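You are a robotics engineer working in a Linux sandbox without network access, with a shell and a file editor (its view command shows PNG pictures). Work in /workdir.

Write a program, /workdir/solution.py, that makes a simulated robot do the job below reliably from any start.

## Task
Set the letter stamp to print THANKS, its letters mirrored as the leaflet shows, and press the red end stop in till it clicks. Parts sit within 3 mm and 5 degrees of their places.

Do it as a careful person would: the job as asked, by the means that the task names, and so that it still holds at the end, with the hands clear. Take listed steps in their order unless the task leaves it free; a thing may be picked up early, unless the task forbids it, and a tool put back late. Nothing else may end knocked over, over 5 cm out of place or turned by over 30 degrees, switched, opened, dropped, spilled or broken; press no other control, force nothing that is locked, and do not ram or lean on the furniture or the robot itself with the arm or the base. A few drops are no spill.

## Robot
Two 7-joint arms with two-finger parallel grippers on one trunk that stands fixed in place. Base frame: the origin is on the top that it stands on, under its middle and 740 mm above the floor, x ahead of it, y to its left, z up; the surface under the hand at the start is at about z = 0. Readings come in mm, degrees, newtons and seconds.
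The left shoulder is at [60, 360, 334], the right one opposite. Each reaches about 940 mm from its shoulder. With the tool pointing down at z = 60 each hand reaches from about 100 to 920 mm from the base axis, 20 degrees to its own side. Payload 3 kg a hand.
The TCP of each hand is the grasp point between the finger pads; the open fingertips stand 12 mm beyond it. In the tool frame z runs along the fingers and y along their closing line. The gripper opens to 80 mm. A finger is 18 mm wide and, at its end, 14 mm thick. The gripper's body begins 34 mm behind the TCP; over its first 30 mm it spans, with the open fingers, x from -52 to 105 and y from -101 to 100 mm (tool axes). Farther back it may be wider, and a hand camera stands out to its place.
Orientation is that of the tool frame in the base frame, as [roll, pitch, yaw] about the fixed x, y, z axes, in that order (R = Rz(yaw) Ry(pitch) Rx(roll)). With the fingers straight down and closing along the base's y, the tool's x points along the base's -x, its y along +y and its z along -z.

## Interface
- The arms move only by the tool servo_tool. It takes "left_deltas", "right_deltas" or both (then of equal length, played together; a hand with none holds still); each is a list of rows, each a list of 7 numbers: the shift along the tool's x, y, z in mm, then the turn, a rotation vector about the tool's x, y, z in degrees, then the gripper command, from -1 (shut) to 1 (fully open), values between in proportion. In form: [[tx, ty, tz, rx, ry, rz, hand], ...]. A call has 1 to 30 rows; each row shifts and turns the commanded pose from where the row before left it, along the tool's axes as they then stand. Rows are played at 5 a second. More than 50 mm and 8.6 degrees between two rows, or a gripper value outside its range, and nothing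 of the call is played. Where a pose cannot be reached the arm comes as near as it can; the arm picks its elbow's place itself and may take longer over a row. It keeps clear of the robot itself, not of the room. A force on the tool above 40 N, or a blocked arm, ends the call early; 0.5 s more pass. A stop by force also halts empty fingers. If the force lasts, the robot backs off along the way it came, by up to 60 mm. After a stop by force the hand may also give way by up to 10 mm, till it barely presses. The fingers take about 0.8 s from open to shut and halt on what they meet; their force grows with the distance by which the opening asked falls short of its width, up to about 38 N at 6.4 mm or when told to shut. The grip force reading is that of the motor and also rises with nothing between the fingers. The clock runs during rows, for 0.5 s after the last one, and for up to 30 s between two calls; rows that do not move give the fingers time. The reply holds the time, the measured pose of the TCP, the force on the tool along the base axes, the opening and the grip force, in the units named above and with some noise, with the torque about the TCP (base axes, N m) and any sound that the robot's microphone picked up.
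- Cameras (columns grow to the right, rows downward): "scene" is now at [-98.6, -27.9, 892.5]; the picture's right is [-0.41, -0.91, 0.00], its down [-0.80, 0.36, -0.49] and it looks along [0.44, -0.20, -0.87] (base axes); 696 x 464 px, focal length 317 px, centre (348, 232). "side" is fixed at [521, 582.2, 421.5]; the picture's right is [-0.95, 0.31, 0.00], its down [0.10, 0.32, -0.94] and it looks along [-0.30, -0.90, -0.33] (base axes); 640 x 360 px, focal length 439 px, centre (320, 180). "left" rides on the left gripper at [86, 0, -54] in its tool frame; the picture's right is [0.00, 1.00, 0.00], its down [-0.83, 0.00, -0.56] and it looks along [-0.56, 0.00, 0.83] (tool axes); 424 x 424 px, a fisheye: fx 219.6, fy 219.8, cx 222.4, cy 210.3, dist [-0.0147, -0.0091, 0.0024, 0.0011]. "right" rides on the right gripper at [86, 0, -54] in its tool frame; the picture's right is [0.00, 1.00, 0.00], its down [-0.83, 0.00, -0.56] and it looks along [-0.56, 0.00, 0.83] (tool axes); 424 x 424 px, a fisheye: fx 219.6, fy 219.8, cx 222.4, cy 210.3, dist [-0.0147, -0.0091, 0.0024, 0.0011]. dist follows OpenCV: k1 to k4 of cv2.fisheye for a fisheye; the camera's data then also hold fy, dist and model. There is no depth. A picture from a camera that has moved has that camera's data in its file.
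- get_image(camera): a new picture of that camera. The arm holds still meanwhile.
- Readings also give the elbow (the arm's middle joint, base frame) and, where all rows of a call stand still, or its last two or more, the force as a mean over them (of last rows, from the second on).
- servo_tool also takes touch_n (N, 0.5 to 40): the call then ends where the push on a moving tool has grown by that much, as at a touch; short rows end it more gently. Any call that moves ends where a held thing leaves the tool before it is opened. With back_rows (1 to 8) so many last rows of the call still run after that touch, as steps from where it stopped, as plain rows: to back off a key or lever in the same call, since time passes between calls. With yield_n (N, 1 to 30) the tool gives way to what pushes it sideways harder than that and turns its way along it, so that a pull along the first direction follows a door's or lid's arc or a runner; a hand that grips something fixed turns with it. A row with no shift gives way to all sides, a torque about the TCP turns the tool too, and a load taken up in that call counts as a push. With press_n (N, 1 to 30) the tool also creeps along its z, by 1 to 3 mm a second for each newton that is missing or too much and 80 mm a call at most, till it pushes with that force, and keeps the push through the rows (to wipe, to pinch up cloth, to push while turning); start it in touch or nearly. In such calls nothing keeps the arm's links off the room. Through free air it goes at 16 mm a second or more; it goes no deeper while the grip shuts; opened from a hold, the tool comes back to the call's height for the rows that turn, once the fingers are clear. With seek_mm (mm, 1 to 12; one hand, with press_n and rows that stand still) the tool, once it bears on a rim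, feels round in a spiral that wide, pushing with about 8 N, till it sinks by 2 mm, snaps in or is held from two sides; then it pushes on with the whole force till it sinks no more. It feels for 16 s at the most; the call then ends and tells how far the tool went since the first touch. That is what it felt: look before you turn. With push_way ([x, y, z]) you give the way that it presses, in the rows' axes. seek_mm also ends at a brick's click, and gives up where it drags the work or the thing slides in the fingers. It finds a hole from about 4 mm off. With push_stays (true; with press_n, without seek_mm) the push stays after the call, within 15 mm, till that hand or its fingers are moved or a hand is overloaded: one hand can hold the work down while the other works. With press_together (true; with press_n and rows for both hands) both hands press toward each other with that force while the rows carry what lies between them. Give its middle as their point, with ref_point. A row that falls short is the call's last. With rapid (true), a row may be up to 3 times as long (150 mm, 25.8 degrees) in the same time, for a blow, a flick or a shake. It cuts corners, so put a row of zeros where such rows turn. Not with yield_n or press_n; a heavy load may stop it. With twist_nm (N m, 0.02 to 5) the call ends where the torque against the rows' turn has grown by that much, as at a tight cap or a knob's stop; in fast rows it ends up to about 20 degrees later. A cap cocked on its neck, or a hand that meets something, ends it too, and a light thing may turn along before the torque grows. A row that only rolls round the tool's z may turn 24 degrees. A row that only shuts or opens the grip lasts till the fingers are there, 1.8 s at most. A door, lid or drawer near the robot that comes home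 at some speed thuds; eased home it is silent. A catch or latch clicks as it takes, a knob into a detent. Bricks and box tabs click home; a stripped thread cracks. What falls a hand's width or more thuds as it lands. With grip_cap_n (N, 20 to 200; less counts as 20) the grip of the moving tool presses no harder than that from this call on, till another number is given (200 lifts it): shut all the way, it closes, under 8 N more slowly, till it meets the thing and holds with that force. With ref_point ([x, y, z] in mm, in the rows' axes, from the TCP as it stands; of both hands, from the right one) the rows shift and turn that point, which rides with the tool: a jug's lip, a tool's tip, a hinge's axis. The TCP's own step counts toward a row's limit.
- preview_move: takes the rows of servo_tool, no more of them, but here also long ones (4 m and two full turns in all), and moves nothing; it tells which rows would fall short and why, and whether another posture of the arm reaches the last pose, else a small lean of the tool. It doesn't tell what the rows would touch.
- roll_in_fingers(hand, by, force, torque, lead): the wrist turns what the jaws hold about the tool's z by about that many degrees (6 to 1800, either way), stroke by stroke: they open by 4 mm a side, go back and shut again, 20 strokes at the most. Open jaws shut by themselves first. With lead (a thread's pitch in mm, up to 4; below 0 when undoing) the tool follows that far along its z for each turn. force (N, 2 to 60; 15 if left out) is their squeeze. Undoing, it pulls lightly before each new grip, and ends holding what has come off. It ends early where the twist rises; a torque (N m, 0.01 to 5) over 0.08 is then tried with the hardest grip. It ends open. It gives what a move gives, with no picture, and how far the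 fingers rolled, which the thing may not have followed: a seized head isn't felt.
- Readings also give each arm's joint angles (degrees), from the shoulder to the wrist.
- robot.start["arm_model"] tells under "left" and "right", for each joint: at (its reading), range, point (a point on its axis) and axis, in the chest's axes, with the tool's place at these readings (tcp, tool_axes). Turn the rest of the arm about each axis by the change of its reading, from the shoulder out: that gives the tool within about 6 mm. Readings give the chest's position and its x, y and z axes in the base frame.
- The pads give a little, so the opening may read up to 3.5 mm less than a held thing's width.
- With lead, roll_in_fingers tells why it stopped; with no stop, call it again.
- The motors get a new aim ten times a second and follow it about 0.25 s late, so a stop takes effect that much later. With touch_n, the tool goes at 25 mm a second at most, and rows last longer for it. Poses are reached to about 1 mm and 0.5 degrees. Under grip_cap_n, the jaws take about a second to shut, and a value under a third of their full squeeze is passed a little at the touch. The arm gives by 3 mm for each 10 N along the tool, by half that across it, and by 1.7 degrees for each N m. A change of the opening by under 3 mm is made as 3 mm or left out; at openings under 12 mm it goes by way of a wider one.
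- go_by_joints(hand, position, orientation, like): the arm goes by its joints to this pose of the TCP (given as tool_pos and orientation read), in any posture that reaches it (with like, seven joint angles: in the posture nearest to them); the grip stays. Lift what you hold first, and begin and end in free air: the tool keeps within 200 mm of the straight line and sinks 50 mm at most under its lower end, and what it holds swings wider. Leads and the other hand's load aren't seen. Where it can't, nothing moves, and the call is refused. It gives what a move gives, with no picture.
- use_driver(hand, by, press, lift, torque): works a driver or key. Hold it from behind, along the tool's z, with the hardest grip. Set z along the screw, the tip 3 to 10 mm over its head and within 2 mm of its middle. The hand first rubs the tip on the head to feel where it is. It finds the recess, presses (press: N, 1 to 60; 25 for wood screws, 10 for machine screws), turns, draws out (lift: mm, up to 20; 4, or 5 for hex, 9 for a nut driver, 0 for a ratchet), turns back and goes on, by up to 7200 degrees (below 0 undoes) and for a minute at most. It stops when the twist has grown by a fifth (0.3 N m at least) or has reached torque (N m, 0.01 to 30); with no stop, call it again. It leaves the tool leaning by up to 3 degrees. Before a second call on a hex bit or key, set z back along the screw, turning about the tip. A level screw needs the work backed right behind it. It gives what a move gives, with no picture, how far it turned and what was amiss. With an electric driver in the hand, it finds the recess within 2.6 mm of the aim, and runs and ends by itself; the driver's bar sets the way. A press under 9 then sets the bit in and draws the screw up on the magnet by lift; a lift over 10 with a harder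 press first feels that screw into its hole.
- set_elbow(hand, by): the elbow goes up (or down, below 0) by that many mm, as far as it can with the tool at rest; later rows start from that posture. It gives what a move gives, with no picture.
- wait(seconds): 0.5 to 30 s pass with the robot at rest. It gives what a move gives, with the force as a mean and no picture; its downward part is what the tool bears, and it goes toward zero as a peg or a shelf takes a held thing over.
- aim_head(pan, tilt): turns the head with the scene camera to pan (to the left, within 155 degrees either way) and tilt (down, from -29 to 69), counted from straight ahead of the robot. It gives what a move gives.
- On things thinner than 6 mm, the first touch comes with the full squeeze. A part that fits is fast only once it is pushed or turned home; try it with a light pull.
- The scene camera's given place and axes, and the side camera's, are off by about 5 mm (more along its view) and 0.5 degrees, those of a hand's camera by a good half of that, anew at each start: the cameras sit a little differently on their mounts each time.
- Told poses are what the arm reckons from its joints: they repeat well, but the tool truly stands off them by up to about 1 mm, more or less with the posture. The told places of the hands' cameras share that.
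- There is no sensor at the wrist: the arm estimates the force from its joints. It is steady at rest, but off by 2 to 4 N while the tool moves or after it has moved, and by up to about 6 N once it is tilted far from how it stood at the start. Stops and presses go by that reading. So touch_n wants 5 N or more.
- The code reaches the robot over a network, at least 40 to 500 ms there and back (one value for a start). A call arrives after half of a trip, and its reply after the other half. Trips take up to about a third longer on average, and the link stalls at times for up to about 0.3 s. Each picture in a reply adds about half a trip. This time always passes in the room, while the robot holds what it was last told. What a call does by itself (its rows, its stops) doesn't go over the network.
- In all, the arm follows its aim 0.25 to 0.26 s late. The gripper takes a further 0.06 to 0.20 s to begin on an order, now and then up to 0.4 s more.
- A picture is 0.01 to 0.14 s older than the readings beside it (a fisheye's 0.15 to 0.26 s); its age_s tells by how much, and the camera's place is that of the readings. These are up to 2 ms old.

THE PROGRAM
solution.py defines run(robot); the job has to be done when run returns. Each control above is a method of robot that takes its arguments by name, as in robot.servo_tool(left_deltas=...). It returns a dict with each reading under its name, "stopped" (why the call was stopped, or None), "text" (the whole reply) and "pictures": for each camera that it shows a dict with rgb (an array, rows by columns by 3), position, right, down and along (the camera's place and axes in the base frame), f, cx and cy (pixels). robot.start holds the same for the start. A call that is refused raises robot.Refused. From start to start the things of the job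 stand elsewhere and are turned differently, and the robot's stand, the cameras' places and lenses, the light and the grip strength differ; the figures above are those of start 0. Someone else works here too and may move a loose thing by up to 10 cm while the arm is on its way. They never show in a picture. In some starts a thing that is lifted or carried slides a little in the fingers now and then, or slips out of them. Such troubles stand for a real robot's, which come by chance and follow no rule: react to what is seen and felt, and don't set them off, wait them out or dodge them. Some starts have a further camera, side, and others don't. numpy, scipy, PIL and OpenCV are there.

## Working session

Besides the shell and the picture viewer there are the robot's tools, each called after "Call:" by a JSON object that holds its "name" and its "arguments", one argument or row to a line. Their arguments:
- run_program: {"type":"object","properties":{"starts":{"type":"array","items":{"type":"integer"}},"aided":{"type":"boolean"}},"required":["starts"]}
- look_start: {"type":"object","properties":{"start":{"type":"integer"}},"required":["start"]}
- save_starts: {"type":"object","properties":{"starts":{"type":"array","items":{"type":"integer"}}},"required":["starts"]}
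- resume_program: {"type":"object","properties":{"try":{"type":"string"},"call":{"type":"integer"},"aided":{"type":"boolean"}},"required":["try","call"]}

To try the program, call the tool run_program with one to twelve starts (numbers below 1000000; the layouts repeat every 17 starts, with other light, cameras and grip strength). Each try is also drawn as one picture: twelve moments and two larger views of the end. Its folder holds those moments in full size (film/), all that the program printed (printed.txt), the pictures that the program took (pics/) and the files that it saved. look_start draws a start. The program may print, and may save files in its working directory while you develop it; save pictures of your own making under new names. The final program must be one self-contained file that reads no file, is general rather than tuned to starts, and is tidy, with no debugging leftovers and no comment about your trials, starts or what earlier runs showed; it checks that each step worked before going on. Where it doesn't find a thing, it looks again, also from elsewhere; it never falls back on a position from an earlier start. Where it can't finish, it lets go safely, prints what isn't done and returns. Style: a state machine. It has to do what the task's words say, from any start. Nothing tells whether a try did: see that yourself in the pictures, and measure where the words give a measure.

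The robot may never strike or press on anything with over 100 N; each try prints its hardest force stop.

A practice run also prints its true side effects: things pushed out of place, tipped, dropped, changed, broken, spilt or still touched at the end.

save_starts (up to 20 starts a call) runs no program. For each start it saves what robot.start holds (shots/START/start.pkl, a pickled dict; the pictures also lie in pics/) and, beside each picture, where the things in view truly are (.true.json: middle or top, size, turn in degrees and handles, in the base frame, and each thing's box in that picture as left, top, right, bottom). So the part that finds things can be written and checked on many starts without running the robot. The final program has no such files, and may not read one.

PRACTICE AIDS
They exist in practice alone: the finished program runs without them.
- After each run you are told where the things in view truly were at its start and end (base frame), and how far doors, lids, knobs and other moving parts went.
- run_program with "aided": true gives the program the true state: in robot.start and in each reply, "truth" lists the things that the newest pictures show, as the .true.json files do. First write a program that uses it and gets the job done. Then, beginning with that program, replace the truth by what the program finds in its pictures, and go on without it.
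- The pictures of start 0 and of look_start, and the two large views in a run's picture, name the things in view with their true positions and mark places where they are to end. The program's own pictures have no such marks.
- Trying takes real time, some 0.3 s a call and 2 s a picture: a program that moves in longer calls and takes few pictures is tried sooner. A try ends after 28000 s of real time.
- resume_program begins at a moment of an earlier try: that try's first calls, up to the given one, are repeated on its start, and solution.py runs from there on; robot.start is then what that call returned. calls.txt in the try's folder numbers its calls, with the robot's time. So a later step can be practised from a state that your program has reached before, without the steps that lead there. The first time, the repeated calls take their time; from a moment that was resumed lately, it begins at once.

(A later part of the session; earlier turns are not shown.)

```bash
cd /workdir; cat src/50* src/60*
```

```text
# ---------------------------------------------------------------- moving

OUT_OF_REACH = "its aim is out of reach"


class Arm:
    """One arm with its gripper and camera."""

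    def __init__(self, robot, readings, sounds, side):
        self.robot, self.readings, self.sounds, self.side = robot, readings, sounds, side
        self.aim = self.tool
        self.grip = 1.0
        self.mount = CAMERA_MOUNT
        self.shunned = []  # tool poses that have proved of no use

    def _read(self, name):
        return np.array(self.readings[f"{self.side}_{name}"], float)

    @property
    def tool(self):
        pose = shift(*self._read("tool_pos"))
        pose[:3, :3] = Rotation.from_euler("xyz", self._read("orientation"), True).as_matrix()
        return pose

    @property
    def joints(self):
        return self._read("joint angles")

    @property
    def gap(self):
        return float(self._read("finger_gap"))

    @property
    def force(self):
        return self._read("ft_force")

    @property
    def holding(self):
        return self.grip == -1 and self.gap > 8

    def shuns(self, tool):
        return any(np.less(apart(tool, pose), (60, 8)).all() for pose in self.shunned)

    def _note(self, reply):
        self.readings.update(reply)
        self.sounds.append(str(reply.get("heard", "")))
        return reply["stopped"]

    def _play(self, poses, rest=0, **options):
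        """Lead the tool through poses, one to a row."""
        steps = [inverse(a) @ b for a, b in zip([self.aim, *poses], poses)] + [np.eye(4)] * rest
        rows = [[*map(float, [*step[:3, 3], *rotation_vector(step)]), self.grip] for step in steps]
        try:
            reply = self.robot.servo_tool(**{f"{self.side}_deltas": rows}, **options)
        except self.robot.Refused as refusal:
            raise Setback(f"the {self.side} arm was refused a move: {refusal}")
        stopped = self._note(reply)
        start, self.aim = self.aim, self.tool if stopped else poses[-1]
        if stopped and "on the row's line" in stopped:
            way = poses[-1][:3, 3] - start[:3, 3]
            share = (self.tool[:3, 3] - start[:3, 3]) @ way / max(way @ way, 1e-6)
            self.aim = between(start, poses[-1], share)
        elif "out of reach" in reply["text"]:
            self.aim = self.tool
            if np.greater(apart(self.tool, poses[-1]), (2.5, 2)).any():
                self.shunned.append(poses[-1])
                stopped = stopped or OUT_OF_REACH
        return stopped

    def move(self, target, speed=100.0, touch=None, rest=0):
        """Go straight to a pose. Returns None, or why the arm stopped on the way."""
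        length, angle = apart(self.aim, target)
        count = int(np.clip(np.ceil(max(5 * length / speed, angle / 6)), 1, 30 - rest))
        return self._play([between(self.aim, target, (k + 1) / count) for k in range(count)],
                          rest, **({"touch_n": touch} if touch else {}))

    def go(self, target, **options):
        """A move that is to meet nothing."""
        stopped = self.move(target, **options)
        if stopped:
            raise Setback(f"the {self.side} arm was stopped: {stopped}")

    def seek(self, push, radius):
        """Press straight down, and feel round till the thing in the fingers sinks into its hole."""
        self._play([self.aim], 4, press_n=push, seek_mm=radius,
                   push_way=(-self.tool[2, :3]).tolist())
        self.aim = self.tool

    def take_bearings(self):
        """In free air, reckon from the measured pose if it has strayed from the commanded one."""
        distance, angle = apart(self.aim, self.tool)
        if distance > 1.0 or angle > 1.0:
            self.aim = self.tool

    def open_to(self, gap):
        grip = float(np.clip(gap / 40 - 1, -1, 1))
        if grip != self.grip:
            self.grip = grip
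            self._play([self.aim])

    def swing(self, joints):
        """Go to a posture by the joints, in pieces short enough to keep to the straight way.

        Tells whether the arm got there.
        """
        start = self.joints
        count = int(np.ceil((np.abs(joints - start) / [45, 35, 60, 45, 90, 60, 150]).max()))
        postures = np.linspace(start, joints, count + 1)
        for before, after in zip(postures, postures[1:]):
            tool = link_frames(self.side, after)[6]
            angles = Rotation.from_matrix(tool[:3, :3]).as_euler("xyz", True)
            try:
                stopped = self._note(self.robot.go_by_joints(
                    hand=self.side, position=tool[:3, 3].tolist(), orientation=angles.tolist(),
                    like=after.tolist()))
                self.aim = self.tool if stopped else tool
            except self.robot.Refused:
                stopped = self._play(link_frames(self.side, np.linspace(before, after, 30))[:, 6])
            if stopped not in (None, OUT_OF_REACH):
                raise Setback(f"the {self.side} arm was stopped: {stopped}")
            if np.greater(apart(self.tool, tool), (6, 5)).any():
                self.aim = self.tool
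                return False
        return True

    def picture(self):
        return self.robot.get_image(camera=self.side)["pictures"][self.side]

    def look(self):
        self.move(self.aim)
        screens = [box.moved(self.tool, 0.7) for box in HAND_BODY[:2] + fingers(self.gap + 2)]
        return View(self.picture(), self.tool @ self.mount, screens)


class Hands:
    """Both arms, of which one works at a time, and the ways that they take."""

    def __init__(self, robot, scene):
        readings = dict(robot.start)
        self.scene = scene
        self.sounds = []
        self.arms = {side: Arm(robot, readings, self.sounds, side) for side in SIDES}
        self.working = self.arms["left"]

    def heard(self, *words):
        return any(word in sound for word in words for sound in self.sounds)

    def other(self, arm):
        return self.arms[SIDES[arm.side == "left"]]

    def travel(self, arm, posture, load=()):
        """Take a free way to a posture, with the boxes `load` given in the tool's frame."""
        space = Space(arm.side, self.scene.obstacles(), self.other(arm).joints)
        for margin in (15, 28, 8):
            route = space.route(arm.joints, posture, hand_points(arm.gap, load), margin)
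            if route is not None and all(arm.swing(waypoint) for waypoint in route):
                return
        arm.shunned.append(link_frames(arm.side, posture)[6])
        raise Setback(f"the {arm.side} arm has no free way")

    def work_with(self, side):
        """Make one arm the working one, and have the other wait out of its way."""
        idle = self.other(self.arms[side])
        if apart(idle.tool, link_frames(idle.side, PARKED)[6])[0] > 20:
            self.working = idle
            self.travel(idle, PARKED)
        self.working = self.arms[side]

    def look_from(self, eye, headings=(180, 150, 210, 120, 240, 90, 270, 0), tilts=(15, 30)):
        """A view from a point, by the camera that gets there most easily; None if neither does."""
        tools = [shift(*eye) @ downward(heading, tilt) @ shift(*-CAMERA_MOUNT[:3, 3])
                 for tilt in tilts for heading in headings]
        room_known = self.scene.bench is not None
        for arm in [self.working, self.other(self.working)] if room_known else [self.arms["left"]]:
            idle = PARKED if room_known else self.other(arm).joints
            space, options = Space(arm.side, self.scene.obstacles(), idle), []
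            points = hand_points(arm.gap)
            for rank, tool in enumerate(tools):
                room = min(space.hand_room(tool, points)[0], carry(tool, points)[:, 2].min())
                found = room > 12 and not arm.shuns(tool) and space.posture([tool], arm.joints)
                options += [(found[1] + 12 * rank, found[0])] if found else []
            if options:
                if room_known:
                    self.work_with(arm.side)
                self.working = arm
                self.travel(arm, min(options, key=lambda option: option[0])[1])
                return arm.look()
        return None


# ---------------------------------------------------------------- what is where

SURE, LIKELY = 0.85, 0.72  # correlations from which a match is believed, alone and with a reason


def is_red(view, point):
    return view.sample(view.pixels(point + level_shifts(4, 4)), view.crimson).mean() > 0.5


class Scene:
    """What is known of the table and of the things on it."""

    def __init__(self):
        self.bench = None  # the stamp's frame, turned so that y leads away from the robot
        self.stamp = None
        self.leaflet = None
        self.parts = {name: Part(name) for name in WIDTHS}
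        self.wanted = [self.parts[name] for name in (*WORD, STOP)]
        self.spares = [part for part in self.parts.values() if part not in self.wanted]
        self.row = []  # the parts that are set, in their order
        self.strays = []  # points at which something lies that has not been made out

    def fixtures(self, pad=2.0):
        return ([box.moved(self.bench, pad) for box in (HOLDER, *CRADLE, PEG_PLATE)]
                + [box.moved(self.leaflet, 4 * pad) for box in LEAFLET])

    def obstacles(self, without=()):
        boxes = [] if self.bench is None else [box.moved(self.bench) for box in ROOM]
        if self.leaflet is None:
            return boxes + [Box((400, 1500), (-1500, 1500), (0, 275)),
                            Box((150, 1500), (-1500, 1500), (0, 140))]
        boxes += [part.bounds.moved(part.pose, 2.0) for part in self.parts.values()
                  if part.pose is not None and part not in without]
        boxes += [Box((-16, 16), (-16, 16), (0, 26), shift(x, y), 6) for x, y, _ in self.strays]
        return boxes + self.fixtures()

    def blockers(self, without=None):
        """What may stand between a camera and a part that is off the table."""
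        return [part.bounds.moved(part.pose) for part in self.row if part is not without]

    def in_slot(self, pose):
        x, y, z = carry(inverse(self.stamp), pose[:3, 3])
        return abs(x) < ROW_END and abs(y) < 4 and RIM - 4 < z < RIM + 14

    def slack(self, part):
        """How far a part in the slot stands short of its place."""
        return max(0.0, -(inverse(self.stamp @ part.place()) @ part.pose)[0, 3])

    def in_place(self, part, pose):
        return pose is not None and np.less(apart(pose, self.stamp @ part.place()), (3, 5)).all()

    def on_table(self):
        return [part for part in self.parts.values()
                if part.pose is not None and part.pose[2, 3] < 25]

    def note_homes(self):
        for spare in self.spares:
            standing = spare.pose is not None and not spare.has_fallen(spare.pose)
            spare.home = spare.pose if standing else None

    def to_do(self):
        """The parts that are yet to be set, then the spare letters that are to be put back."""
        return self.wanted[len(self.row):] + [part for part in self.spares if part.upset()]

    def missing(self):
        return [part for part in self.to_do() if part.pose is None]

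    def row_before(self, part):
        """The boxes of the row as it will stand when it is a part's turn."""
        return [other.bounds.moved(self.stamp @ other.place(), 2.0)
                for other in self.wanted[:self.wanted.index(part)]]

    def follow_stamp(self, view, blockers=()):
        """Fit the stamp, which has some play in its cradle, anew; tells if it was made out."""
        for slack, reaches in ((1, (4, 2.5, 1.5)), (4, (9, 6, 4, 2.5, 1.5))):
            stamp, share = fit_holder(view, self.stamp, (slack, slack, 0.4, 0, 0, 0.3 * slack),
                                      reaches, [*self.blockers(), *blockers])
            if share > 0.65:
                stamp = level(*stamp[:2, 3], heading_of(stamp))
                for part in self.parts.values():
                    if part.pose is not None and self.in_slot(part.pose):
                        part.pose = stamp @ inverse(self.stamp) @ part.pose
                self.stamp = stamp
                return True
        return False

    def notice(self, view):
        """Take in what a picture shows on the table."""
        fixtures = self.fixtures()
        spots = find_spots(view, self.bench, fixtures)

        def in_plain_view(point):
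            around = point + lattice((-14, 14), (-14, 14), [0])
            return (np.linalg.norm(point[:2] - view.eye[:2]) < view.eye[2]
                    and view.shows(farther(view.eye, around), fixtures).all())

        def near(point, points):
            return any(np.linalg.norm(point[:2] - other[:2]) < 24 for other in points)

        for part in self.on_table():
            if in_plain_view(part.pose[:3, 3]) and not near(part.pose[:3, 3], spots):
                part.pose = None
        for spot in spots:
            there = [part for part in self.on_table() if near(spot, [part.pose[:3, 3]])]
            if any(1.2 * part.seen_from < np.linalg.norm(spot - view.eye) for part in there):
                continue
            match = self.identify(view, spot, there)
            if match is None:
                for part in there:
                    self.find_again(view, part)
            elif match.part not in self.row:
                for part in self.on_table():
                    if apart(part.pose, match.pose)[0] < 14:
                        part.pose = None
                match.part.seen(match.pose, view.eye)
        self.strays = [stray for stray in self.strays
                       if not in_plain_view(stray) and not near(stray, spots)] + list(spots)
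        known = [part.pose[:3, 3] for part in self.on_table()]
        self.strays = [stray for stray in self.strays if not near(stray, known)]

    def identify(self, view, spot, there):
        """The part at a spot, where the parts `there` are thought to be; None if not made out.

        The rests of a fallen part look alike from the side, so it is judged from above alone.
        A fallen block is taken for the one that was there, or else for the first that is missing.
        """
        fixtures, above = self.fixtures(), unit(view.eye - spot)[2] > 0.85
        if is_red(view, spot):
            fallen = [self.parts[STOP]]
        else:
            guesses = [(part, level(*spot[:2], yaw, HALF_HEIGHT))
                       for part in self.parts.values() if part.name != STOP
                       for yaw in range(0, 360 // len(part.twins), 10)]
            matches = recognise(view, guesses, level_shifts(9, 1.5), fixtures)
            best = max((refine(view, match, np.eye(4), ON_LEVEL, fixtures) for match in matches[:4]
                        if match.score >= matches[0].score - 0.1), key=lambda match: match.score)
            rival = max(match.score for match in matches if match.part is not best.part)
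            if best.score > min(SURE, max(LIKELY, rival + 0.12)):
                return best
            fallen = [part for part in there + self.missing() if part.name != STOP]
            above &= np.linalg.norm(view.eye - spot) < 265
        best = find_fallen(view, fallen[0], spot, fixtures) if above and fallen else None
        return best if best and best.score > (SURE if best.part.name == STOP else LIKELY) else None

    def find_again(self, view, part):
        """Look for a part about where and how it is thought to rest."""
        if part.name == STOP and self.in_slot(part.pose):
            if is_red(view, carry(part.pose, (0, 0, HALF_HEIGHT))):
                part.seen(part.pose, view.eye)
            return
        blockers = self.blockers(part) + (self.fixtures() if part.pose[2, 3] < 25 else [])
        by_face = part.name != STOP and unit(carry(inverse(part.pose), view.eye))[2] > 0.45
        here = shift(*part.pose[:3, 3])
        poses = [part.pose]
        if part.has_fallen(part.pose):
            poses = [part.resting(part.pose @ turn("z", roll)) for roll in range(0, 360, 90)]
        guesses = [(part, here @ turn("z", yaw) @ inverse(here) @ pose)
                   for pose in poses for yaw in range(-15, 16, 5)]
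        match = recognise(view, guesses, level_shifts(6, 1.0), blockers, by_face)[0]
        match = refine(view, match, np.eye(4), ON_LEVEL, blockers, by_face)
        if match.score > (SURE if part.name == STOP else LIKELY):
            part.seen(match.pose, view.eye)

    def find_in_slot(self, view, part, short_by=0.0):
        """Look for a part in the slot, about so far short of its place."""
        place, blockers = self.stamp @ part.place() @ shift(-short_by), self.blockers(part)
        if part.name == STOP:
            return place if is_red(view, carry(place, (0, 0, HALF_HEIGHT + 2))) else None
        shifts = lattice(span(-12, 3, 1), [0], [0]) @ place[:3, :3].T
        guesses = [(part, place @ turn("z", yaw)) for yaw in range(0, 360 // len(part.twins), 180)]
        best = max((refine(view, match, place, (2, 0.5, 1, 1, 1, 1), blockers)
                    for match in recognise(view, guesses, shifts, blockers)),
                   key=lambda match: match.score + 0.01 * (apart(match.pose, place)[1] < 90))
        return best.pose if best.score > LIKELY else None

    def follow_row(self, view):
        """Find the parts of the row anew, which may have slid back; returns those not seen."""
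        unseen, slack = [], 0.0
        for part in self.row:
            poses = (self.find_in_slot(view, part, slack + more) for more in (0, 14, 28, 42))
            pose = next((pose for pose in poses if pose is not None), None)
            if pose is None:
                unseen.append(part)
            else:
                part.pose = pose
                slack = self.slack(part)
        return unseen

    def find_lost(self, view, unseen):
        """A rough pose for something that lies on the holder, or on the unseen parts of the row."""
        known = [part.bounds.moved(part.pose, 2.0) for part in self.parts.values()
                 if part.pose is not None]
        point = find_on_holder(view, self.stamp, known)
        if point is not None:
            backs = [carry(inverse(self.stamp), box.corners())[:, 0].min() for box in known
                     if self.in_slot(box.pose)]
            x = min(point[0], min(backs, default=np.inf) - PAD_CORNERS.max(0)[0] - 2)
            return self.stamp @ shift(x, 0, RIM + HALF_HEIGHT)
        if unseen:
            x = np.mean([part.place()[0, 3] for part in unseen])
            return self.stamp @ shift(x, 0, SLOT_FLOOR + 2 * HALF_HEIGHT + TYPE_FACE)
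        return None
```

```bash
cd /workdir; cat src/70*
```

```text
# ---------------------------------------------------------------- planning

# hold: the tool's pose in the part's frame. width: of the part between the fingers.
Grip = namedtuple("Grip", "hold width cost")
# A tool pose at a part, the fingers' opening, a clear pose above it and the arm's posture there.
Station = namedtuple("Station", "tool opening hover posture cost")
# pose: the part's, as it is picked. rest: its pose on the table afterwards; None for the slot.
Plan = namedtuple("Plan", "part pose side grip pick put rest")

PAD_CLEARANCE = 2.0
SHIFTING_TILTS = (0, 10, 20, 30, 40, 53, -18, -32)
CRAMPED_TILTS = (0, 5, 10, 15, 25, 35, 45, 55, -8, -16, -25, -35)
TURN_OVER_TILTS = ((48, -32), (-32, 48))


def padded_at(point, heading, tilt):
    """The tool pose that has the middle of the pads at a point."""
    return shift(*point) @ downward(heading, tilt) @ shift(*-PAD_MIDDLE)


def pad_reach(tilt):
    """How far a pad stands out from its middle, sideways and downward."""
    return carry(turn("y", tilt), PAD_CORNERS - PAD_MIDDLE).max(0)[[0, 2]]


def setting_grips(part):
    """Grips that leave the pads above the rim and clear of the neighbour as a part is set."""
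    if part.name == STOP:
        options = [(0, tilt, abs(tilt - 72)) for tilt in (62, 72, 80, 90)]
    else:
        options = [(heading, tilt, 5 * abs(tilt) - 3 * min(tilt, 0))
                   for heading in (0, 180) for tilt in (0, 12, 24, 36, -12, -24)]
    for heading, tilt, cost in options:
        sideways, down = pad_reach(tilt)
        x = min(0, part.width / 2 - PAD_CLEARANCE - sideways)
        z = 7 if part.name == STOP else RIM - SLOT_FLOOR - HALF_HEIGHT + PAD_CLEARANCE + down
        yield Grip(padded_at((x, 0, z), heading, tilt), 2 * HALF_DEPTH, cost)


def pressing_grips():
    """Poses in which the shut fingers' lowest edge bears on the stop, clear of the last letter."""
    options = [(0, 0, -4, 0), (180, 0, -4, 0), (0, 35, -4, 150), (0, 55, -4, 200), (0, 72, -4, 250)]
    options += [(heading, tilt, -9, 300) for heading in (90, -90) for tilt in (0, 20, -20)]
    wide, _, long = PAD_CORNERS.max(0)
    for heading, tilt, x, cost in options:
        hold = (shift(x, 0, HALF_HEIGHT) @ downward(heading, tilt)
                @ shift(np.sign(tilt) * wide, 0, -long))
        yield Grip(hold, 2 * HALF_DEPTH, cost)


def shifting_grips(part, pose, cramped=False):
    """Grips to move a part on the table, or to turn it over toward a better rest.

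    Each comes with the hand's tilt at letting go and with the tilt at which the part would rest.
    For a cramped place they are more finely graded, and take the part high up and off its middle.
    """
    centre, yaw = pose[:3, 3], level_axis(pose)
    floor = carry(pose, part.corners)[:, 2].min()
    floor = RIM if SLOT_FLOOR - 3 < floor < RIM else floor
    top = carry(pose, part.body.corners())[:, 2].max()
    needed = part.turns_needed(pose)
    leans = lattice(CRAMPED_TILTS, (0, -6, 6)) if cramped else lattice(SHIFTING_TILTS, [0])
    for step in np.arange(0, 360, 7.5 if cramped else 15):
        heading, skew = yaw + step, abs((step + 45) % 90 - 45)
        frame = level(*centre[:2], heading)
        width = 2 * np.abs(carry(inverse(frame) @ pose, part.corners)[:, 1]).max()
        for tilt, aside in leans:
            height = max(top - 4 * (not cramped), floor + PAD_CLEARANCE + pad_reach(tilt)[1])
            tool = padded_at(carry(frame, (aside, 0, height)), heading, tilt)
            cost = 300 * (needed > 0) + abs(tilt) + (40 + skew) * (skew > 0 or width > 30)
            yield Grip(inverse(pose) @ tool, width, cost + 4 * abs(aside)), tilt, tilt
        for tilt, last in TURN_OVER_TILTS if skew == 0 and width < 31 else ():
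            way = np.sign(last - tilt)
            turned = part.resting(downward(0, tilt + 90 * way) @ inverse(downward(heading, tilt))
                                  @ pose)
            if part.turns_needed(turned) < needed:
                aside = way * max(0, PAD_CLEARANCE + 1 + pad_reach(last)[1] - turned[2, 3])
                height = max(centre[2], floor + PAD_CLEARANCE + pad_reach(tilt)[1])
                tool = padded_at(carry(frame, (aside, 0, height)), heading, tilt)
                yield Grip(inverse(pose) @ tool, width, 0), last, tilt + 90 * way


class Planner:
    """Chooses the arm, the grip and the poses that take one part nearer to its place."""

    CHANGE_OF_ARM = 80
    # Ways up from a part, as (toward the camera's side, up), in the order of preference.
    WAYS_UP = ((0, 100), (0, 65), (-50, 75), (50, 75), (0, 40), (-60, 45), (60, 45))
    SLOT_LIFT = 45

    def __init__(self, hands, part, absent=None, more=()):
        self.scene, self.arms, self.part = hands.scene, hands.arms, part
        self.sides = sorted(SIDES, key=lambda side: side != hands.working.side)
        self.near = {side: hands.arms[side].joints for side in SIDES}
        obstacles = self.scene.obstacles(without=(part, absent)) + list(more)
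        self.spaces = {side: Space(side, obstacles, PARKED) for side in SIDES}

    def station(self, side, pose, grip, near, leeway=0.0):
        """How an arm comes to a grip on the part in a pose, or None if it cannot."""
        space, tool = self.spaces[side], pose @ grip.hold
        in_slot = self.scene.in_slot(pose)
        for play in (11, 6):
            points = HAND_SKIN if in_slot else hand_points(grip.width + play)
            room = space.hand_room(tool, points)[0] + leeway
            if room > 0:
                break
        if room <= 0 or carry(tool, points)[:, 2].min() < 1 or not space.posture([tool], near):
            return None
        load = carry(inverse(grip.hold), self.part.bounds.skin(8))
        forward = np.cross((0, 0, 1), tool[:3, 1])
        for rank, (out, up) in enumerate([(0, self.SLOT_LIFT)] if in_slot else self.WAYS_UP):
            tools = [shift(*share * (out * forward + (0, 0, up))) @ tool
                     for share in (1, 0.75, 0.5, 0.25)]
            rooms = space.hand_room(tools, np.vstack([points, load]) if out else points) + leeway
            found = (rooms.min() > 0 and rooms[0] > 5
                     and not any(map(self.arms[side].shuns, (tool, tools[0])))
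                     and space.posture([*tools[::2], tool], near))
            if found:
                cost = found[1] + 25 * rank + 12 * max(0, 4 - room) + 15 * (11 - play)
                return Station(tool, grip.width + play, tools[0], found[0], cost)
        return None

    def direct(self, pose, any_will_do=False):
        """The cheapest plan that brings the part to its place with one grip, from a pose."""
        if self.part.turns_needed(pose):
            return None
        home = self.part.home
        goal = self.scene.stamp @ self.part.place() if home is None else home
        options = [(grip.cost + self.CHANGE_OF_ARM * self.sides.index(side), side, grip, twin)
                   for side in self.sides for grip in setting_grips(self.part)
                   for twin in self.part.twins]
        best, least = None, np.inf
        for cost, side, grip, twin in sorted(options, key=lambda option: option[0]):
            if best and (any_will_do or cost + 100 > least):
                break
            pick = self.station(side, pose @ twin, grip, self.near[side])
            put = pick and self.station(side, goal, grip, pick.posture)
            if put and cost + pick.cost + put.cost < least:
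                best = Plan(self.part, pose @ twin, side, grip, pick, put, home)
                least = cost + pick.cost + put.cost
        return best

    def free_spots(self, start, count=10):
        """Roomy spots on the table, near a point and near the stamp, best first."""
        points = carry(self.scene.bench, lattice(span(-280, 280, 20), span(-220, 200, 20), [12]))
        room = np.min([box.distance(points) for box in self.spaces[self.sides[0]].all_boxes], 0)
        cost = (0.4 * np.linalg.norm(points - start, axis=1) - 3 * np.minimum(room, 90)
                + 0.6 * np.linalg.norm(points - self.scene.bench[:3, 3], axis=1))
        spots = []
        for k in np.argsort(cost):
            if room[k] > 35 and all(np.linalg.norm(points[k] - spot) > 55 for spot in spots):
                spots.append(points[k])
        return spots[:count]

    def places(self, side, grip, tilt, resting_tilt, start, near):
        """Stations at which a held part can be set down, each with how it will then rest."""
        back = inverse(grip.hold)
        for x, y, _ in self.free_spots(start):
            found = []
            for heading in range(0, 360, 30):
                leaning, rest = (downward(heading, angle) @ back for angle in (tilt, resting_tilt))
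                leaning[:2, 3] = rest[:2, 3] = x, y
                put = self.station(side, self.part.resting(leaning), grip, near)
                found += [(put, self.part.resting(rest))] if put else []
            yield from sorted(found, key=lambda option: option[0].cost)

    def leads_on(self, rest):
        """Whether the part could be set, or turned over further, from a pose."""
        if not self.part.turns_needed(rest):
            return self.direct(rest, any_will_do=True) is not None
        return any(self.station(side, rest, grip, PARKED) for side in self.sides
                   for grip, tilt, resting_tilt in shifting_grips(self.part, rest)
                   if tilt != resting_tilt)

    def picks(self, grips):
        """Where either arm can take the part, in the order of the grips' costs."""
        for grip, *tilts in sorted(grips, key=lambda option: option[0].cost):
            for rank, side in enumerate(self.sides):
                pick = self.station(side, self.part.pose, grip, self.near[side])
                if pick:
                    yield grip.cost + pick.cost + self.CHANGE_OF_ARM * rank, side, grip, tilts, pick

    def can_pick(self):
        return any(self.picks(shifting_grips(self.part, self.part.pose)))

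    def pressing(self):
        """The cheapest plan that brings the fingertips down on the stop."""
        options = self.picks((grip, 0, 0) for grip in pressing_grips())
        for _, side, grip, _, pick in sorted(options, key=lambda option: option[0]):
            return Plan(self.part, self.part.pose, side, grip, pick, pick, None)
        return None

    def by_way_of_table(self, away_from=None, cramped=False):
        """A plan that sets the part down where, or how, it can be gripped better."""
        pose = self.part.pose
        options = itertools.islice(self.picks(shifting_grips(self.part, pose, cramped)),
                                   60 if cramped else 6)
        for _, side, grip, tilts, pick in sorted(options, key=lambda option: option[0]):
            places = self.places(side, grip, *tilts, pose[:3, 3], pick.posture)
            places = (place for place in places if away_from is None
                      or np.linalg.norm(place[1][:3, 3] - away_from) > 130)
            for put, rest in itertools.islice(places, 30):
                if self.leads_on(rest):
                    return Plan(self.part, pose, side, grip, pick, put, rest)
        return None

    def off_the_holder(self, pose):
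        """A plan that takes a part, which lies anyhow near a pose, with the fingers wide apart."""
        for tilt, side, heading in itertools.product((0, 15, 30), self.sides, (0, 180)):
            z = PAD_CLEARANCE + pad_reach(tilt)[1] - HALF_HEIGHT
            grip = Grip(padded_at((0, 0, z), heading, tilt), 50, 0)
            pick = self.station(side, pose, grip, self.near[side])
            places = pick and self.places(side, grip, tilt, tilt, pose[:3, 3], pick.posture)
            for put, rest in places or ():
                return Plan(self.part, pose, side, grip, pick, put, rest)
        return None

    def plan(self):
        return self.direct(self.part.pose) or self.by_way_of_table()


def plan_for(hands, part):
    """A plan for a part, or else for another one that has to be moved first.

    That is one which the growing row would put out of reach, or one that hems the part in.
    """
    scene = hands.scene
    others = [other for other in scene.on_table() if other is not part and other in scene.wanted]
    for other in others:
        if not Planner(hands, other, more=scene.row_before(other)).can_pick():
            plan = Planner(hands, other).by_way_of_table()
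            if plan:
                return plan
    plan = Planner(hands, part).plan()
    for other in sorted(others, key=lambda other: apart(other.pose, part.pose)[0])[:3]:
        if plan is None and Planner(hands, part, absent=other).plan():
            plan = Planner(hands, other).by_way_of_table(away_from=part.pose[:3, 3])
    return plan or Planner(hands, part).by_way_of_table(cramped=True)
```

```bash
cd /workdir; cat src/80*
```

```text
# ---------------------------------------------------------------- the job

class State(Enum):
    CALIBRATE = auto()
    FIND_STAMP = auto()
    SURVEY = auto()
    CHOOSE = auto()
    SEARCH = auto()
    REVIEW = auto()
    FETCH = auto()
    APPROACH = auto()
    GRIP = auto()
    CARRY = auto()
    SET_DOWN = auto()
    AIM = auto()
    LOWER = auto()
    CLOSE_UP = auto()
    CHECK_ROW = auto()
    PRESS = auto()
    CHECK_SPARES = auto()
    INSPECT = auto()
    RECOVER = auto()
    WITHDRAW = auto()
    DONE = auto()


class Job:
    """The state machine: each state is a method that returns the next state."""

    MOST_SETBACKS = 30
    MOST_STEPS = 600
    TOUCH = 10.0
    HARDEST_PRESS = 32.0
    SLOT_DEPTH = RIM - SLOT_FLOOR
    SHORT_OF_ROW = (3, 6, 12)  # how far from the row a letter goes into the slot, from try to try
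    SEARCH_HEIGHTS = (260, 220, 300)
    # Places for the camera: in the base frame to find the stamp, then in the bench's frame.
    FIRST_LOOKOUTS = ((290, -100), (290, -30), (330, 120), (200, -150), (300, 300))
    SURVEY_LOOKOUTS = ((-200, -30), (0, -30), (200, -30))
    MORE_LOOKOUTS = ((0, -200), (200, -170), (-200, -190), (-200, 130), (0, 90), (200, 90),
                     (280, 0), (-320, 0), (-300, 280), (280, 260))

    def __init__(self, robot):
        self.scene = Scene()
        self.hands = Hands(robot, self.scene)
        self.plan = None
        self.hold = None  # the tool's pose in the frame of the part that it holds
        self.way_out = None  # a clear pose straight back from where the hand is at work
        self.last_seen = None  # where a part that has gone missing was last
        self.searches = 0  # how often the next part has been sought in vain
        self.approaches = 0  # how often the way down to it has proved too narrow
        self.misses = 0  # how often the part in hand has not gone into the slot
        self.mishap = False  # whether the holder may have been disturbed since it was last seen
        self.falls = 0  # how often a part has slipped out
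        self.falls_checked = 0  # and how many of these the spare letters have been seen after
        self.clicked = False
        self.faults = ["the stamp is not inspected"]

    def run(self):
        state, setbacks = State.CALIBRATE, 0
        for step in itertools.count():
            if state is State.DONE:
                break
            if step > self.MOST_STEPS or setbacks > self.MOST_SETBACKS:
                state = State.WITHDRAW
            try:
                state = getattr(self, state.name.lower())()
            except Setback as setback:
                print(f"{state.name}: {setback}")
                setbacks += 1
                self.mishap |= state not in (State.CHOOSE, State.APPROACH, State.GRIP)
                state = State.DONE if state is State.WITHDRAW else State.RECOVER
        faults = [f"the {part.title} is not in its place" for part in self.scene.to_do()]
        faults += [] if self.clicked else ["the end stop has not clicked"]
        if faults or self.faults:
            print(f"Not done: {'; '.join(faults or self.faults)}.")
        else:
            print(f"Done: the stamp is set to {WORD} and its end stop has clicked.")

    @property
    def arm(self):
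        return self.hands.working

    @property
    def load(self):
        """The box of the part in hand, in the tool's frame."""
        return self.plan.part.bounds.moved(inverse(self.hold))

    def look_at_table(self, point, height):
        view = self.hands.look_from((*point[:2], height))
        if view:
            self.scene.notice(view)
        return view

    def out_of_reach(self, part):
        """The setback that no plan is left; poses that have failed get another chance."""
        for arm in self.hands.arms.values():
            arm.shunned.clear()
        return Setback(f"no hand reaches the {part.title}")

    def check_hold(self):
        if not self.arm.holding:
            raise Setback(f"the {self.plan.part.title} has slipped out")

    def in_slot_by(self, x, y, z):
        """The tool's pose that has the part in hand so far from its place."""
        return self.scene.stamp @ shift(x, y, z) @ self.plan.part.place() @ self.hold

    def height_in_slot(self, tool):
        """How far the part in hand is above the slot's floor with the tool at a pose."""
        return (tool @ inverse(self.hold))[2, 3] - SLOT_FLOOR - HALF_HEIGHT

    def hover(self):
        """Bring the hand over the part that is to be picked."""
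        self.hands.work_with(self.plan.side)
        self.arm.open_to(self.plan.pick.opening)
        self.hands.travel(self.arm, self.plan.pick.posture)

    def leave(self):
        """Back out of where the hand is at work."""
        self.arm.go(self.way_out, speed=60)
        self.way_out = None

    def let_go(self):
        self.arm.open_to(self.plan.put.opening)
        self.hold = None
        self.leave()

    # -- the states

    def calibrate(self):
        for arm in self.hands.arms.values():
            for _ in range(3):
                mount, share = find_mount(arm.picture(), arm.gap)
                if share > 0.6:
                    arm.mount = mount
                    break
        self.arm.go(shift(z=max(0, 360 - self.arm.tool[2, 3])) @ self.arm.aim)
        return State.FIND_STAMP

    def find_stamp(self):
        scene, views = self.scene, []
        for x, y in self.FIRST_LOOKOUTS:
            scene.bench = None
            view = self.hands.look_from((x, y, 430), headings=(180, 210, 150))
            if not view:
                continue
            views.append(view)
            bench, score = find_holder(views, ((120, 620), (-700, 600)))
            if score < 0.6:
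                continue
            scene.bench = bench if bench[0, 1] > 0 else bench @ turn("z", 180)
            view = self.hands.look_from((*bench[:2, 3], 400))
            if not view:
                continue
            views.append(view)
            bench, share = fit_holder(view, scene.bench, (5, 5, 0, 0, 0, 3), (5, 3, 2, 1.5))
            leaflet, score = find_leaflet(views, bench)
            if share > 0.7 and score > 0.5:
                scene.bench, scene.stamp = bench, orient_holder(view, bench)
                scene.leaflet = leaflet
                return State.SURVEY
        raise Setback("the holder and the leaflet were not found")

    def survey(self):
        for x, y in self.SURVEY_LOOKOUTS:
            self.look_at_table(carry(self.scene.bench, (x, y, 0)), 290)
        return State.CHOOSE

    def choose(self):
        scene = self.scene
        if self.falls == 0:
            scene.note_homes()
        if self.mishap:
            return State.REVIEW
        if scene.row == scene.wanted and not self.clicked:
            return State.PRESS
        if not scene.to_do():
            return State.INSPECT if self.falls_checked == self.falls else State.CHECK_SPARES
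        part = scene.to_do()[0]
        if part.pose is None:
            return State.SEARCH if self.searches < len(self.SEARCH_HEIGHTS) else State.WITHDRAW
        self.plan = plan_for(self.hands, part)
        if self.plan is None:
            self.last_seen, part.pose = part.pose[:3, 3], None
            scene.strays.append(self.last_seen)
            raise self.out_of_reach(part)
        return State.APPROACH

    def search(self):
        """Look at whatever has not been made out yet, then from ever more places."""
        scene, part = self.scene, self.scene.to_do()[0]
        lookouts = [carry(scene.bench, (x, y, 0))
                    for x, y in self.SURVEY_LOOKOUTS + self.MORE_LOOKOUTS]
        if self.last_seen is not None:
            lookouts = sorted([self.last_seen, *lookouts],
                              key=lambda point: np.linalg.norm(point - self.last_seen))
        height, visited = self.SEARCH_HEIGHTS[self.searches], []
        self.searches += 1
        while part.pose is None:
            strays = [stray for stray in scene.strays
                      if all(np.linalg.norm(stray - point) > 25 for point in visited)]
            if strays:
                visited.append(min(strays, key=lambda p: np.linalg.norm(p - self.arm.tool[:3, 3])))
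                self.look_at_table(visited[-1], 170) or self.look_at_table(visited[-1], 240)
            elif lookouts:
                self.look_at_table(lookouts.pop(0), height)
            else:
                raise Setback(f"the {part.title} was not found")
        self.searches = 0
        return State.CHOOSE

    def review(self):
        """After a mishap, see how the row sits and whether a lost part lies on the holder."""
        scene, self.mishap = self.scene, False
        view = self.look_at_table(scene.stamp[:3, 3], 240)
        if not view or not scene.follow_stamp(view):
            return State.CHOOSE
        unseen = scene.follow_row(view)
        if scene.row and not scene.in_place(scene.row[-1], scene.row[-1].pose):
            scene.row.pop()
        lost = scene.find_lost(view, unseen) if scene.missing() else None
        if lost is None:
            return State.CHOOSE
        self.plan = Planner(self.hands, scene.missing()[0]).off_the_holder(lost)
        return State.FETCH if self.plan else State.CHOOSE

    def fetch(self):
        """Go for a part that lies anyhow on the holder; it is looked at once it is on the table."""
        self.hover()
        return State.GRIP

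    def approach(self):
        """Hover over the part, and see that it still lies there and the way down is free."""
        scene, plan, part = self.scene, self.plan, self.plan.part
        self.hover()
        view = self.arm.look()
        self.last_seen, part.seen_from = plan.pose[:3, 3], np.inf
        scene.notice(view)
        if part.pose is not None and part.seen_from == np.inf:
            scene.find_again(view, part)
        if part.pose is None or part.seen_from == np.inf:
            if part.pose is not None:
                self.arm.shunned.append(plan.pick.hover)
            part.pose = None
            scene.notice(view)
            return State.CHOOSE
        pose = min(part.likenesses(part.pose), key=lambda pose: apart(pose, plan.pose)[1])
        distance, angle = apart(pose, plan.pose)
        pick = distance < 10 and angle < 15 and Planner(self.hands, part).station(
            plan.side, pose, plan.grip, self.arm.joints, leeway=min(3, 1 + self.approaches / 2))
        if not pick:
            self.approaches += 1
            return State.CHOOSE
        self.plan, self.approaches = plan._replace(pose=pose, pick=pick), 0
        return State.GRIP

    def grip(self):
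        arm, part, pick = self.arm, self.plan.part, self.plan.pick
        arm.open_to(pick.opening)
        self.way_out = pick.hover
        arm.go(between(pick.tool, pick.hover, min(1, 45 / apart(pick.tool, pick.hover)[0])),
               speed=70)
        arm.go(pick.tool, speed=25, touch=self.TOUCH)
        arm.open_to(0)
        if not min(WIDTHS.values()) - 4 < arm.gap < self.plan.grip.width + 3:
            raise Setback(f"the fingers missed the {part.title}")
        hold = inverse(self.plan.pose) @ arm.tool
        self.hold = hold @ shift(y=inverse(hold)[1, 3])  # the fingers centre the part
        part.pose, self.misses = None, 0
        self.leave()
        return State.CARRY

    def carry(self):
        self.check_hold()
        self.hands.travel(self.arm, self.plan.put.posture, [self.load])
        self.check_hold()
        return State.AIM if self.plan.rest is None else State.SET_DOWN

    def set_down(self):
        arm, put = self.arm, self.plan.put
        self.way_out = put.hover
        arm.go(between(put.tool, put.hover, min(1, 30 / apart(put.tool, put.hover)[0])), speed=70)
        arm.move(put.tool, speed=15, touch=self.TOUCH)
        self.check_hold()
        self.let_go()
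        self.last_seen = self.plan.rest[:3, 3]
        self.scene.strays.append(self.last_seen)
        self.scene.notice(arm.look())
        return State.CHOOSE

    def aim(self):
        """Over the slot, see how the part sits in the fingers and where the slot is."""
        arm, plan = self.arm, self.plan
        view = arm.look()
        self.check_hold()
        hold = find_hold(view, plan.part, arm.tool, self.hold)
        if hold is None:
            raise Setback(f"the {plan.part.title} is not seen between the fingers")
        self.hold = hold
        self.scene.follow_stamp(view, [self.load.moved(arm.tool, 1.0)])
        put = Planner(self.hands, plan.part).station(
            plan.side, self.scene.stamp @ plan.part.place(), plan.grip._replace(hold=hold),
            arm.joints, leeway=1.0)
        if put is None or apart(put.tool, plan.put.tool)[1] > 15:
            raise Setback(f"the {plan.part.title} has slid too far in the fingers")
        self.plan = plan._replace(put=put)
        return State.LOWER

    def lower(self):
        """Lower the part into the slot: a letter short of its place, the stop's peg in its hole."""
        arm, part, row = self.arm, self.plan.part, self.scene.row
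        pads = carry(self.hold, PAD_CORNERS)
        over_rim = self.SLOT_DEPTH + 2.5
        lowest = max(0.5, self.SLOT_DEPTH - HALF_HEIGHT + 1 - pads[:, 2].min())
        if part.name == STOP:
            x, last_x = -2.5, 0
        else:
            x = -self.SHORT_OF_ROW[self.misses] - max(0, pads[:, 0].max() - part.width / 2)
            x -= self.scene.slack(row[-1]) if row else 0
            x = last_x = max(x, part.width / 2 - ROW_END - part.place()[0, 3])
        self.way_out = self.in_slot_by(x, 0, Planner.SLOT_LIFT)
        self.hands.sounds.clear()
        arm.go(self.in_slot_by(x, 0, 36), speed=40)
        arm.take_bearings()
        if not arm.move(self.in_slot_by(x, 0, over_rim), speed=20, touch=self.TOUCH):
            if last_x != x:
                arm.move(self.in_slot_by(last_x, 0, over_rim), speed=5, touch=self.TOUCH)
            arm.move(self.in_slot_by(last_x, 0, lowest), speed=8, touch=self.TOUCH)
        self.check_hold()
        if lowest + 2.5 < self.height_in_slot(arm.tool) < over_rim + 1:
            arm.seek(self.TOUCH, 2 + self.misses)
            self.check_hold()
        if self.height_in_slot(arm.tool) > self.SLOT_DEPTH - 3.5:
            self.leave()
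            self.misses += 1
            if self.misses < len(self.SHORT_OF_ROW):
                return State.AIM
            raise Setback(f"the {part.title} does not go into the slot")
        if part.name != STOP:
            return State.CLOSE_UP
        part.pose = arm.tool @ inverse(self.hold)
        self.let_go()
        return State.CHECK_ROW

    def close_up(self):
        """Slide the letter up to the row, with the pads kept behind its front."""
        arm, part = self.arm, self.plan.part
        overhang = carry(self.hold, PAD_CORNERS)[:, 0].max() - part.width / 2 + 1
        if overhang > 0:
            pose, back = arm.tool @ inverse(self.hold), -(overhang + 1.5) * self.scene.stamp[:3, 0]
            arm.open_to(self.plan.put.opening)
            arm.go(shift(*back) @ arm.aim, speed=10)
            arm.open_to(0)
            self.check_hold()
            self.hold = inverse(pose) @ arm.tool
        height = self.height_in_slot(arm.aim)
        arm.move(self.in_slot_by(1.0, 0, height), speed=5, touch=self.TOUCH)
        self.way_out = shift(z=Planner.SLOT_LIFT - height) @ arm.aim
        part.pose = arm.tool @ inverse(self.hold)
        self.let_go()
        return State.CHECK_ROW

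    def check_row(self):
        scene, part = self.scene, self.plan.part
        view = self.arm.look()
        scene.follow_stamp(view)
        self.last_seen, part.pose = part.pose[:3, 3], scene.find_in_slot(view, part)
        if not scene.in_place(part, part.pose):
            raise Setback(f"the {part.title} is not seen in its place")
        scene.row.append(part)
        print(f"The {part.title} is in the slot.")
        return State.CHOOSE

    def press(self):
        """Press the stop down with the shut fingers, harder and harder till it clicks."""
        scene, stop = self.scene, self.scene.parts[STOP]
        self.plan = Planner(self.hands, stop).pressing()
        if self.plan is None:
            raise self.out_of_reach(stop)
        self.hover()
        arm = self.arm
        scene.follow_stamp(arm.look())
        arm.open_to(0)

        def fingertips_at(height):
            return scene.stamp @ shift(z=height) @ stop.place() @ self.plan.grip.hold

        self.way_out = fingertips_at(Planner.SLOT_LIFT)
        arm.go(fingertips_at(14), speed=25, touch=self.TOUCH, rest=2)
        unloaded = arm.force[2]
        for height in [9, 5, *range(2, -20, -2)]:
            stopped = arm.move(fingertips_at(height), speed=6, rest=2)
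            push, proud = arm.force[2] - unloaded, arm.tool[2, 3] - fingertips_at(0)[2, 3]
            self.clicked = proud < 2.5 and self.hands.heard("snap", "click")
            if stopped or (self.clicked and push > 10) or push > (
                    self.HARDEST_PRESS if proud < 8 else 15):
                break
        self.leave()
        if not self.clicked:
            if proud > 2.5:
                scene.row.pop().pose[2, 3] += proud
            raise Setback(f"the end stop stands {proud:.0f} mm proud and has not clicked")
        return State.CHOOSE

    def check_spares(self):
        """See whether a falling part has upset a spare letter."""
        self.falls_checked = self.falls
        for spare in self.scene.spares:
            if spare.home is not None:
                spare.seen_from = np.inf
                self.look_at_table(spare.home[:3, 3], 220)
        return State.CHOOSE

    def inspect(self):
        """See from above that every part sits in its place."""
        scene, doubted = self.scene, self.scene.wanted
        for x in (0, 40, -40):
            view = doubted and self.hands.look_from(carry(scene.stamp, (x, 0, 240)))
            if view and scene.follow_stamp(view):
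                doubted = [part for part in doubted
                           if not scene.in_place(part, scene.find_in_slot(view, part))]
        self.faults = [f"the {part.title} is not seen in its place" for part in doubted]
        return State.WITHDRAW

    def recover(self):
        """Back away, and have a part that is still in the fingers set down on the table."""
        arm = self.arm
        if self.hold is not None and not arm.holding:
            self.hold, self.last_seen = None, arm.tool[:3, 3]
            self.falls += 1
        if self.hold is None and arm.holding:
            arm.open_to(arm.gap + 8)
        way_out, self.way_out = self.way_out, None
        if way_out is not None:
            arm.move(way_out, touch=20)
        if self.hold is None:
            return State.FIND_STAMP if self.scene.leaflet is None else State.CHOOSE
        plan, tilt = self.plan, tilt_of(self.plan.pick.tool)
        for put, rest in Planner(self.hands, plan.part).places(
                arm.side, plan.grip, tilt, tilt, arm.tool[:3, 3], arm.joints):
            self.plan = plan._replace(put=put, rest=rest)
            return State.CARRY
        raise Setback(f"there is no room to set the {plan.part.title} down")

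    def withdraw(self):
        """Leave nothing in the fingers, and the hand clear of the table's things."""
        if self.recover() is State.CARRY:
            self.carry()
            self.set_down()
        if self.scene.bench is not None:
            self.hands.travel(self.arm, PARKED)
        return State.DONE


def run(robot):
    Job(robot).run()
```

```bash
cd /workdir; cat dev/t38.py; cat dev/t11.py; cat dev/t37.py; cat dev/build.sh; cat dev/t26.py; cat dev/t35.py; cat dev/data.py
```

```text
exec(open('dev/t11.py').read().split("if __name__")[0])
# how often a displaced part cannot be picked
def case(seed):
    rng=np.random.default_rng(seed); k=seed%17; sc=scene_of(k); i=rng.integers(7); part=sc.wanted[i]
    for p in sc.wanted[:i]: p.pose=sc.stamp@p.place(); sc.row.append(p)
    if part.pose is None: return None
    obs=sc.obstacles(without=(part,))+[s for x,y,z in SHOULDER.values() for s in (Drum(x,y,75,100),)]+[Drum(0,0,48,50)]
    for _ in range(50):
        a,r=rng.uniform(0,2*np.pi),rng.uniform(55,100); pose=shift(r*np.cos(a),r*np.sin(a))@part.pose
        if min(o.distance(pose[:3,3]) for o in obs)>24 and pose[0,3]>20: part.pose=pose; return sc,part,k
if __name__=='__main__':
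  n=[0,0,0]
  for seed in range(int(sys.argv[1]),int(sys.argv[2])):
    c=case(seed)
    if not c: continue
    sc,part,k=c; H=fake(sc); P=Planner(H,part); n[0]+=1
    if P.can_pick() or P.direct(part.pose,True): continue
    n[1]+=1; t0=time.time(); pl=plan_for(H,part)
    n[2]+=pl is None
    print(seed,k,part.name,part.pose[:2,3].round(),desc(pl) if pl else 'NONE',f'{time.time()-t0:.0f}s',flush=True)
  print(n)
exec(open('dev/data.py').read())
import json,time,types
def truth(k):
    T={}
    for f in glob.glob(f'shots/{k}/pics/*.true.json'): T.update({t['name']:t for t in json.load(open(f))['things']})
    if k==10: T['stamp holder']={'centre':[325,-472,41]}
    return T
def scene_of(k):
    T=truth(k); sc=Scene(); sc.bench=sc.stamp=level(*T['stamp holder']['centre'][:2],-90)
    lf=T['stamp leaflet']; sc.leaflet=level(*lf['centre'][:2],lf['yaw'])@shift(0,-96)
    for n,t in T.items():
        if 'block' in n: sc.parts[n[7].upper()].pose=level(*t['centre'][:2],t['yaw'],12)
        if 'stop' in n: sc.parts[STOP].pose=level(*t['centre'][:2],t['yaw'],8)@shift(-5)@turn('y',-90)
    if sc.parts['E'].pose is None: sc.parts['E'].pose=sc.bench@level(-210,10,-6,12)
    if sc.parts[STOP].pose is None: sc.parts[STOP].pose=sc.bench@level(-110,-110,-6,8)@turn('y',-90)
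    return sc
def fake(sc):
    arms={s:types.SimpleNamespace(joints=PARKED,side=s,shuns=lambda t:False) for s in SIDES}
    return types.SimpleNamespace(scene=sc,arms=arms,working=arms['left'])
def desc(pl): return f' {pl.part.name[0]}:{pl.side[0]}{tilt_of(pl.pick.tool):.0f}'+('*' if pl.rest is not None else '')+('n' if pl.pick.opening<pl.grip.width+10 else '')+('^' if abs(pl.pick.hover[2,3]-pl.pick.tool[2,3]-100)>1 else '')
if __name__=='__main__':
  for k in map(int,sys.argv[1:]):
    sc=scene_of(k); H=fake(sc); arms=H.arms; active='left'; line=f'{k}:'; t0=time.time()
    for n in [*WORD,STOP]:
        p=sc.parts[n]
        if p.pose is None: line+=f' {n[0]}?'; continue
        for step in range(5):
            pl=plan_for(H,p)
            if pl is None: line+=f' {n[0]}:NONE'; break
            line+=desc(pl)
            arms[active].joints=PARKED; active=pl.side; arms[active].joints=pl.put.posture; H.working=arms[active]
            if pl.rest is None: break
            pl.part.pose=pl.rest
        p.pose=sc.stamp@p.place(); sc.row.append(p)
    pl=Planner(H,p).pressing(); line+=' P'+(desc(pl)+f'h{heading_of(inverse(sc.stamp)@pl.pick.tool):.0f}' if pl else 'NONE')
    print(line,f'{time.time()-t0:.0f}s',flush=True)
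exec(open('dev/t11.py').read().split("if __name__")[0])
V=load('017_start411'); d=V[-1]; sc=scene_from(d); part=sc.parts['H']; part.pose=pose=level(210,-487,175,12); sc.strays=[]
for side in SIDES:
  print(side)
  for tilt in (-32,-18,0,20,40,53):
    row=[]
    for h in range(-5,355,30):
        tool=padded_at((*pose[:2,3],21),h,tilt)
        sp=Space(side,sc.obstacles(without=(part,)),PARKED); P=carry(tool,hand_points(42))
        env=min(b.distance(P).min() for b in sp.all_boxes)
        J=postures(side,tool); ar=sp.arm_room(J).max() if len(J) else -99
        row.append(f'{h}:{env:.0f}/{ar:.0f}' if env>-12 else '.')
    print(tilt,' '.join(row))
#!/bin/sh
# build.sh [final]
cd /workdir
cat src/*.py > solution.py
[ "$1" = final ] || cat dev/hooks.py >> solution.py
python3 -m py_compile solution.py && wc -l solution.py
exec(open('dev/data.py').read())
# fallen recognition on true fallen blocks, and false alarms on upright ones
for run,name,P,idx in (('010_start200','H',(396,-301,12),(10,14,22)),('010_start210','A',(308,-432,12),(13,14,16,30,32))):
    V=load(run)
    for i in idx:
        d=V[i]; v=view_of(d); sc=scene_from(d); fx=sc.fixtures()
        spots=find_spots(v,sc.bench,fx); spot=min(spots,key=lambda s:np.linalg.norm(s-P))
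        m=find_fallen(v,sc.parts[name],spot,fx)
        print(run[-3:],i,m.pose[:3,3],m.pose[2,:3].round(),f'{np.degrees(np.arctan2(m.pose[1,2],m.pose[0,2])):.0f} {m.score:.2f}')
fa=[];st=[]
for k in range(201,210):
    V=load(f'010_start{k}')
    for i,d in enumerate(V):
        if d['state'] not in ('approach','search'): continue
        v=view_of(d); sc=scene_from(d); fx=sc.fixtures()
        for spot in find_spots(v,sc.bench,fx):
            if unit(v.eye-spot)[2]>0.85 and np.linalg.norm(v.eye-spot)<265:
                if is_red(v,spot): st.append(round(find_fallen(v,sc.parts[STOP],spot,fx).score,2))
                else: fa.append((round(find_fallen(v,sc.parts['H'],spot,fx).score,2),k,i))
print(len(fa),sorted(fa)[::-1][:10]); print(sorted(st))
exec(open('dev/data.py').read())
ims=[]
for run in ('011_start316','011_start314','011_start315','011_start200'):
    V=load(run)
    for i,d in enumerate(V):
        if d['state']!='approach' or d['part']==STOP: continue
        sc=scene_from(d); part=sc.parts[d['part']]
        if part.pose is None or part.pose[2,2]>0.9: continue
        v=view_of(d); bl=sc.fixtures(); here=shift(*part.pose[:3,3]); out=[]
        el=unit(v.eye-part.pose[:3,3])[2]; fz=unit(carry(inverse(part.pose),v.eye))[2]
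        for by_face in (True,False):
          for rolls in ((0,),(0,90,180,270)):
            if by_face and fz<0.45: out.append('-'); continue
            g=[(part,part.resting(here@turn('z',yaw)@inverse(here)@part.pose@turn('z',r))) for yaw in range(-15,16,5) for r in rolls]
            m=recognise(v,g,level_shifts(6,1.0),bl,by_face)[0]; m=refine(v,m,np.eye(4),ON_LEVEL,bl,by_face)
            out.append(f'{m.score:.2f}({np.linalg.norm((m.pose-part.pose)[:2,3]):.1f},{(level_axis(m.pose)-level_axis(part.pose)+45)%90-45:.0f})')
        print(run[4:],i,part.name,f't{tilt_of(d["tool"]):.0f} el{el:.2f} fz{fz:.2f}',*out)
import sys,pickle,glob; sys.path.insert(0,'dev')
from cam import tile,save,grid
for f in sorted(glob.glob('src/*.py')): exec(compile(open(f).read(),f,"exec"))
np.set_printoptions(suppress=True,precision=2,linewidth=200)
def toolpose(st,s):
    T=shift(*st[s+'_tool_pos']); T[:3,:3]=Rotation.from_euler('xyz',st[s+'_orientation'],True).as_matrix(); return T
def screens_(tool,gap): return [b.moved(tool,1.5) for b in HAND_BODY[:2]+fingers(gap)]
MOUNTS=pickle.load(open('dev/mounts.pkl','rb'))
RUNS=['005_start14','005_start3','005_start7']
def views():
    for run in RUNS:
        T,log=pickle.load(open(f'runs/{run}/log.pkl','rb'))
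        for tag,s,p,st in log:
            tool=toolpose(st,s); yield run,T,tag,s,View(p,tool@MOUNTS[run,s],screens_(tool,80)),tool
def rect(v,pose,w,h,res):
    u,vv=np.meshgrid((np.arange(int(w/res))+.5)*res-w/2,(np.arange(int(h/res))+.5)*res-h/2)
    return v.sample(v.pixels(carry(pose,np.stack([u,-vv,0*u],-1))))
def u8(im): return np.clip(im,0,255).astype(np.uint8)
def load(run): return pickle.load(open(f'runs/{run}/views.pkl','rb'))
def view_of(d): return View(d['picture'],d['tool']@d['mount'],[b.moved(d['tool'],0.7) for b in HAND_BODY[:2]+fingers(d['gap']+2)])
def scene_from(d):
    sc=Scene(); sc.bench,sc.stamp,sc.leaflet=d['bench'],d['stamp'],d['leaflet']
    for n,p in d['poses'].items(): sc.parts[n].pose=p
    sc.row=[sc.parts[n] for n in d['row']]; sc.strays=list(d.get('strays',[])); return sc
def fmt(T): return f'{T[:3,3]}{rotation_vector(T)}'
```

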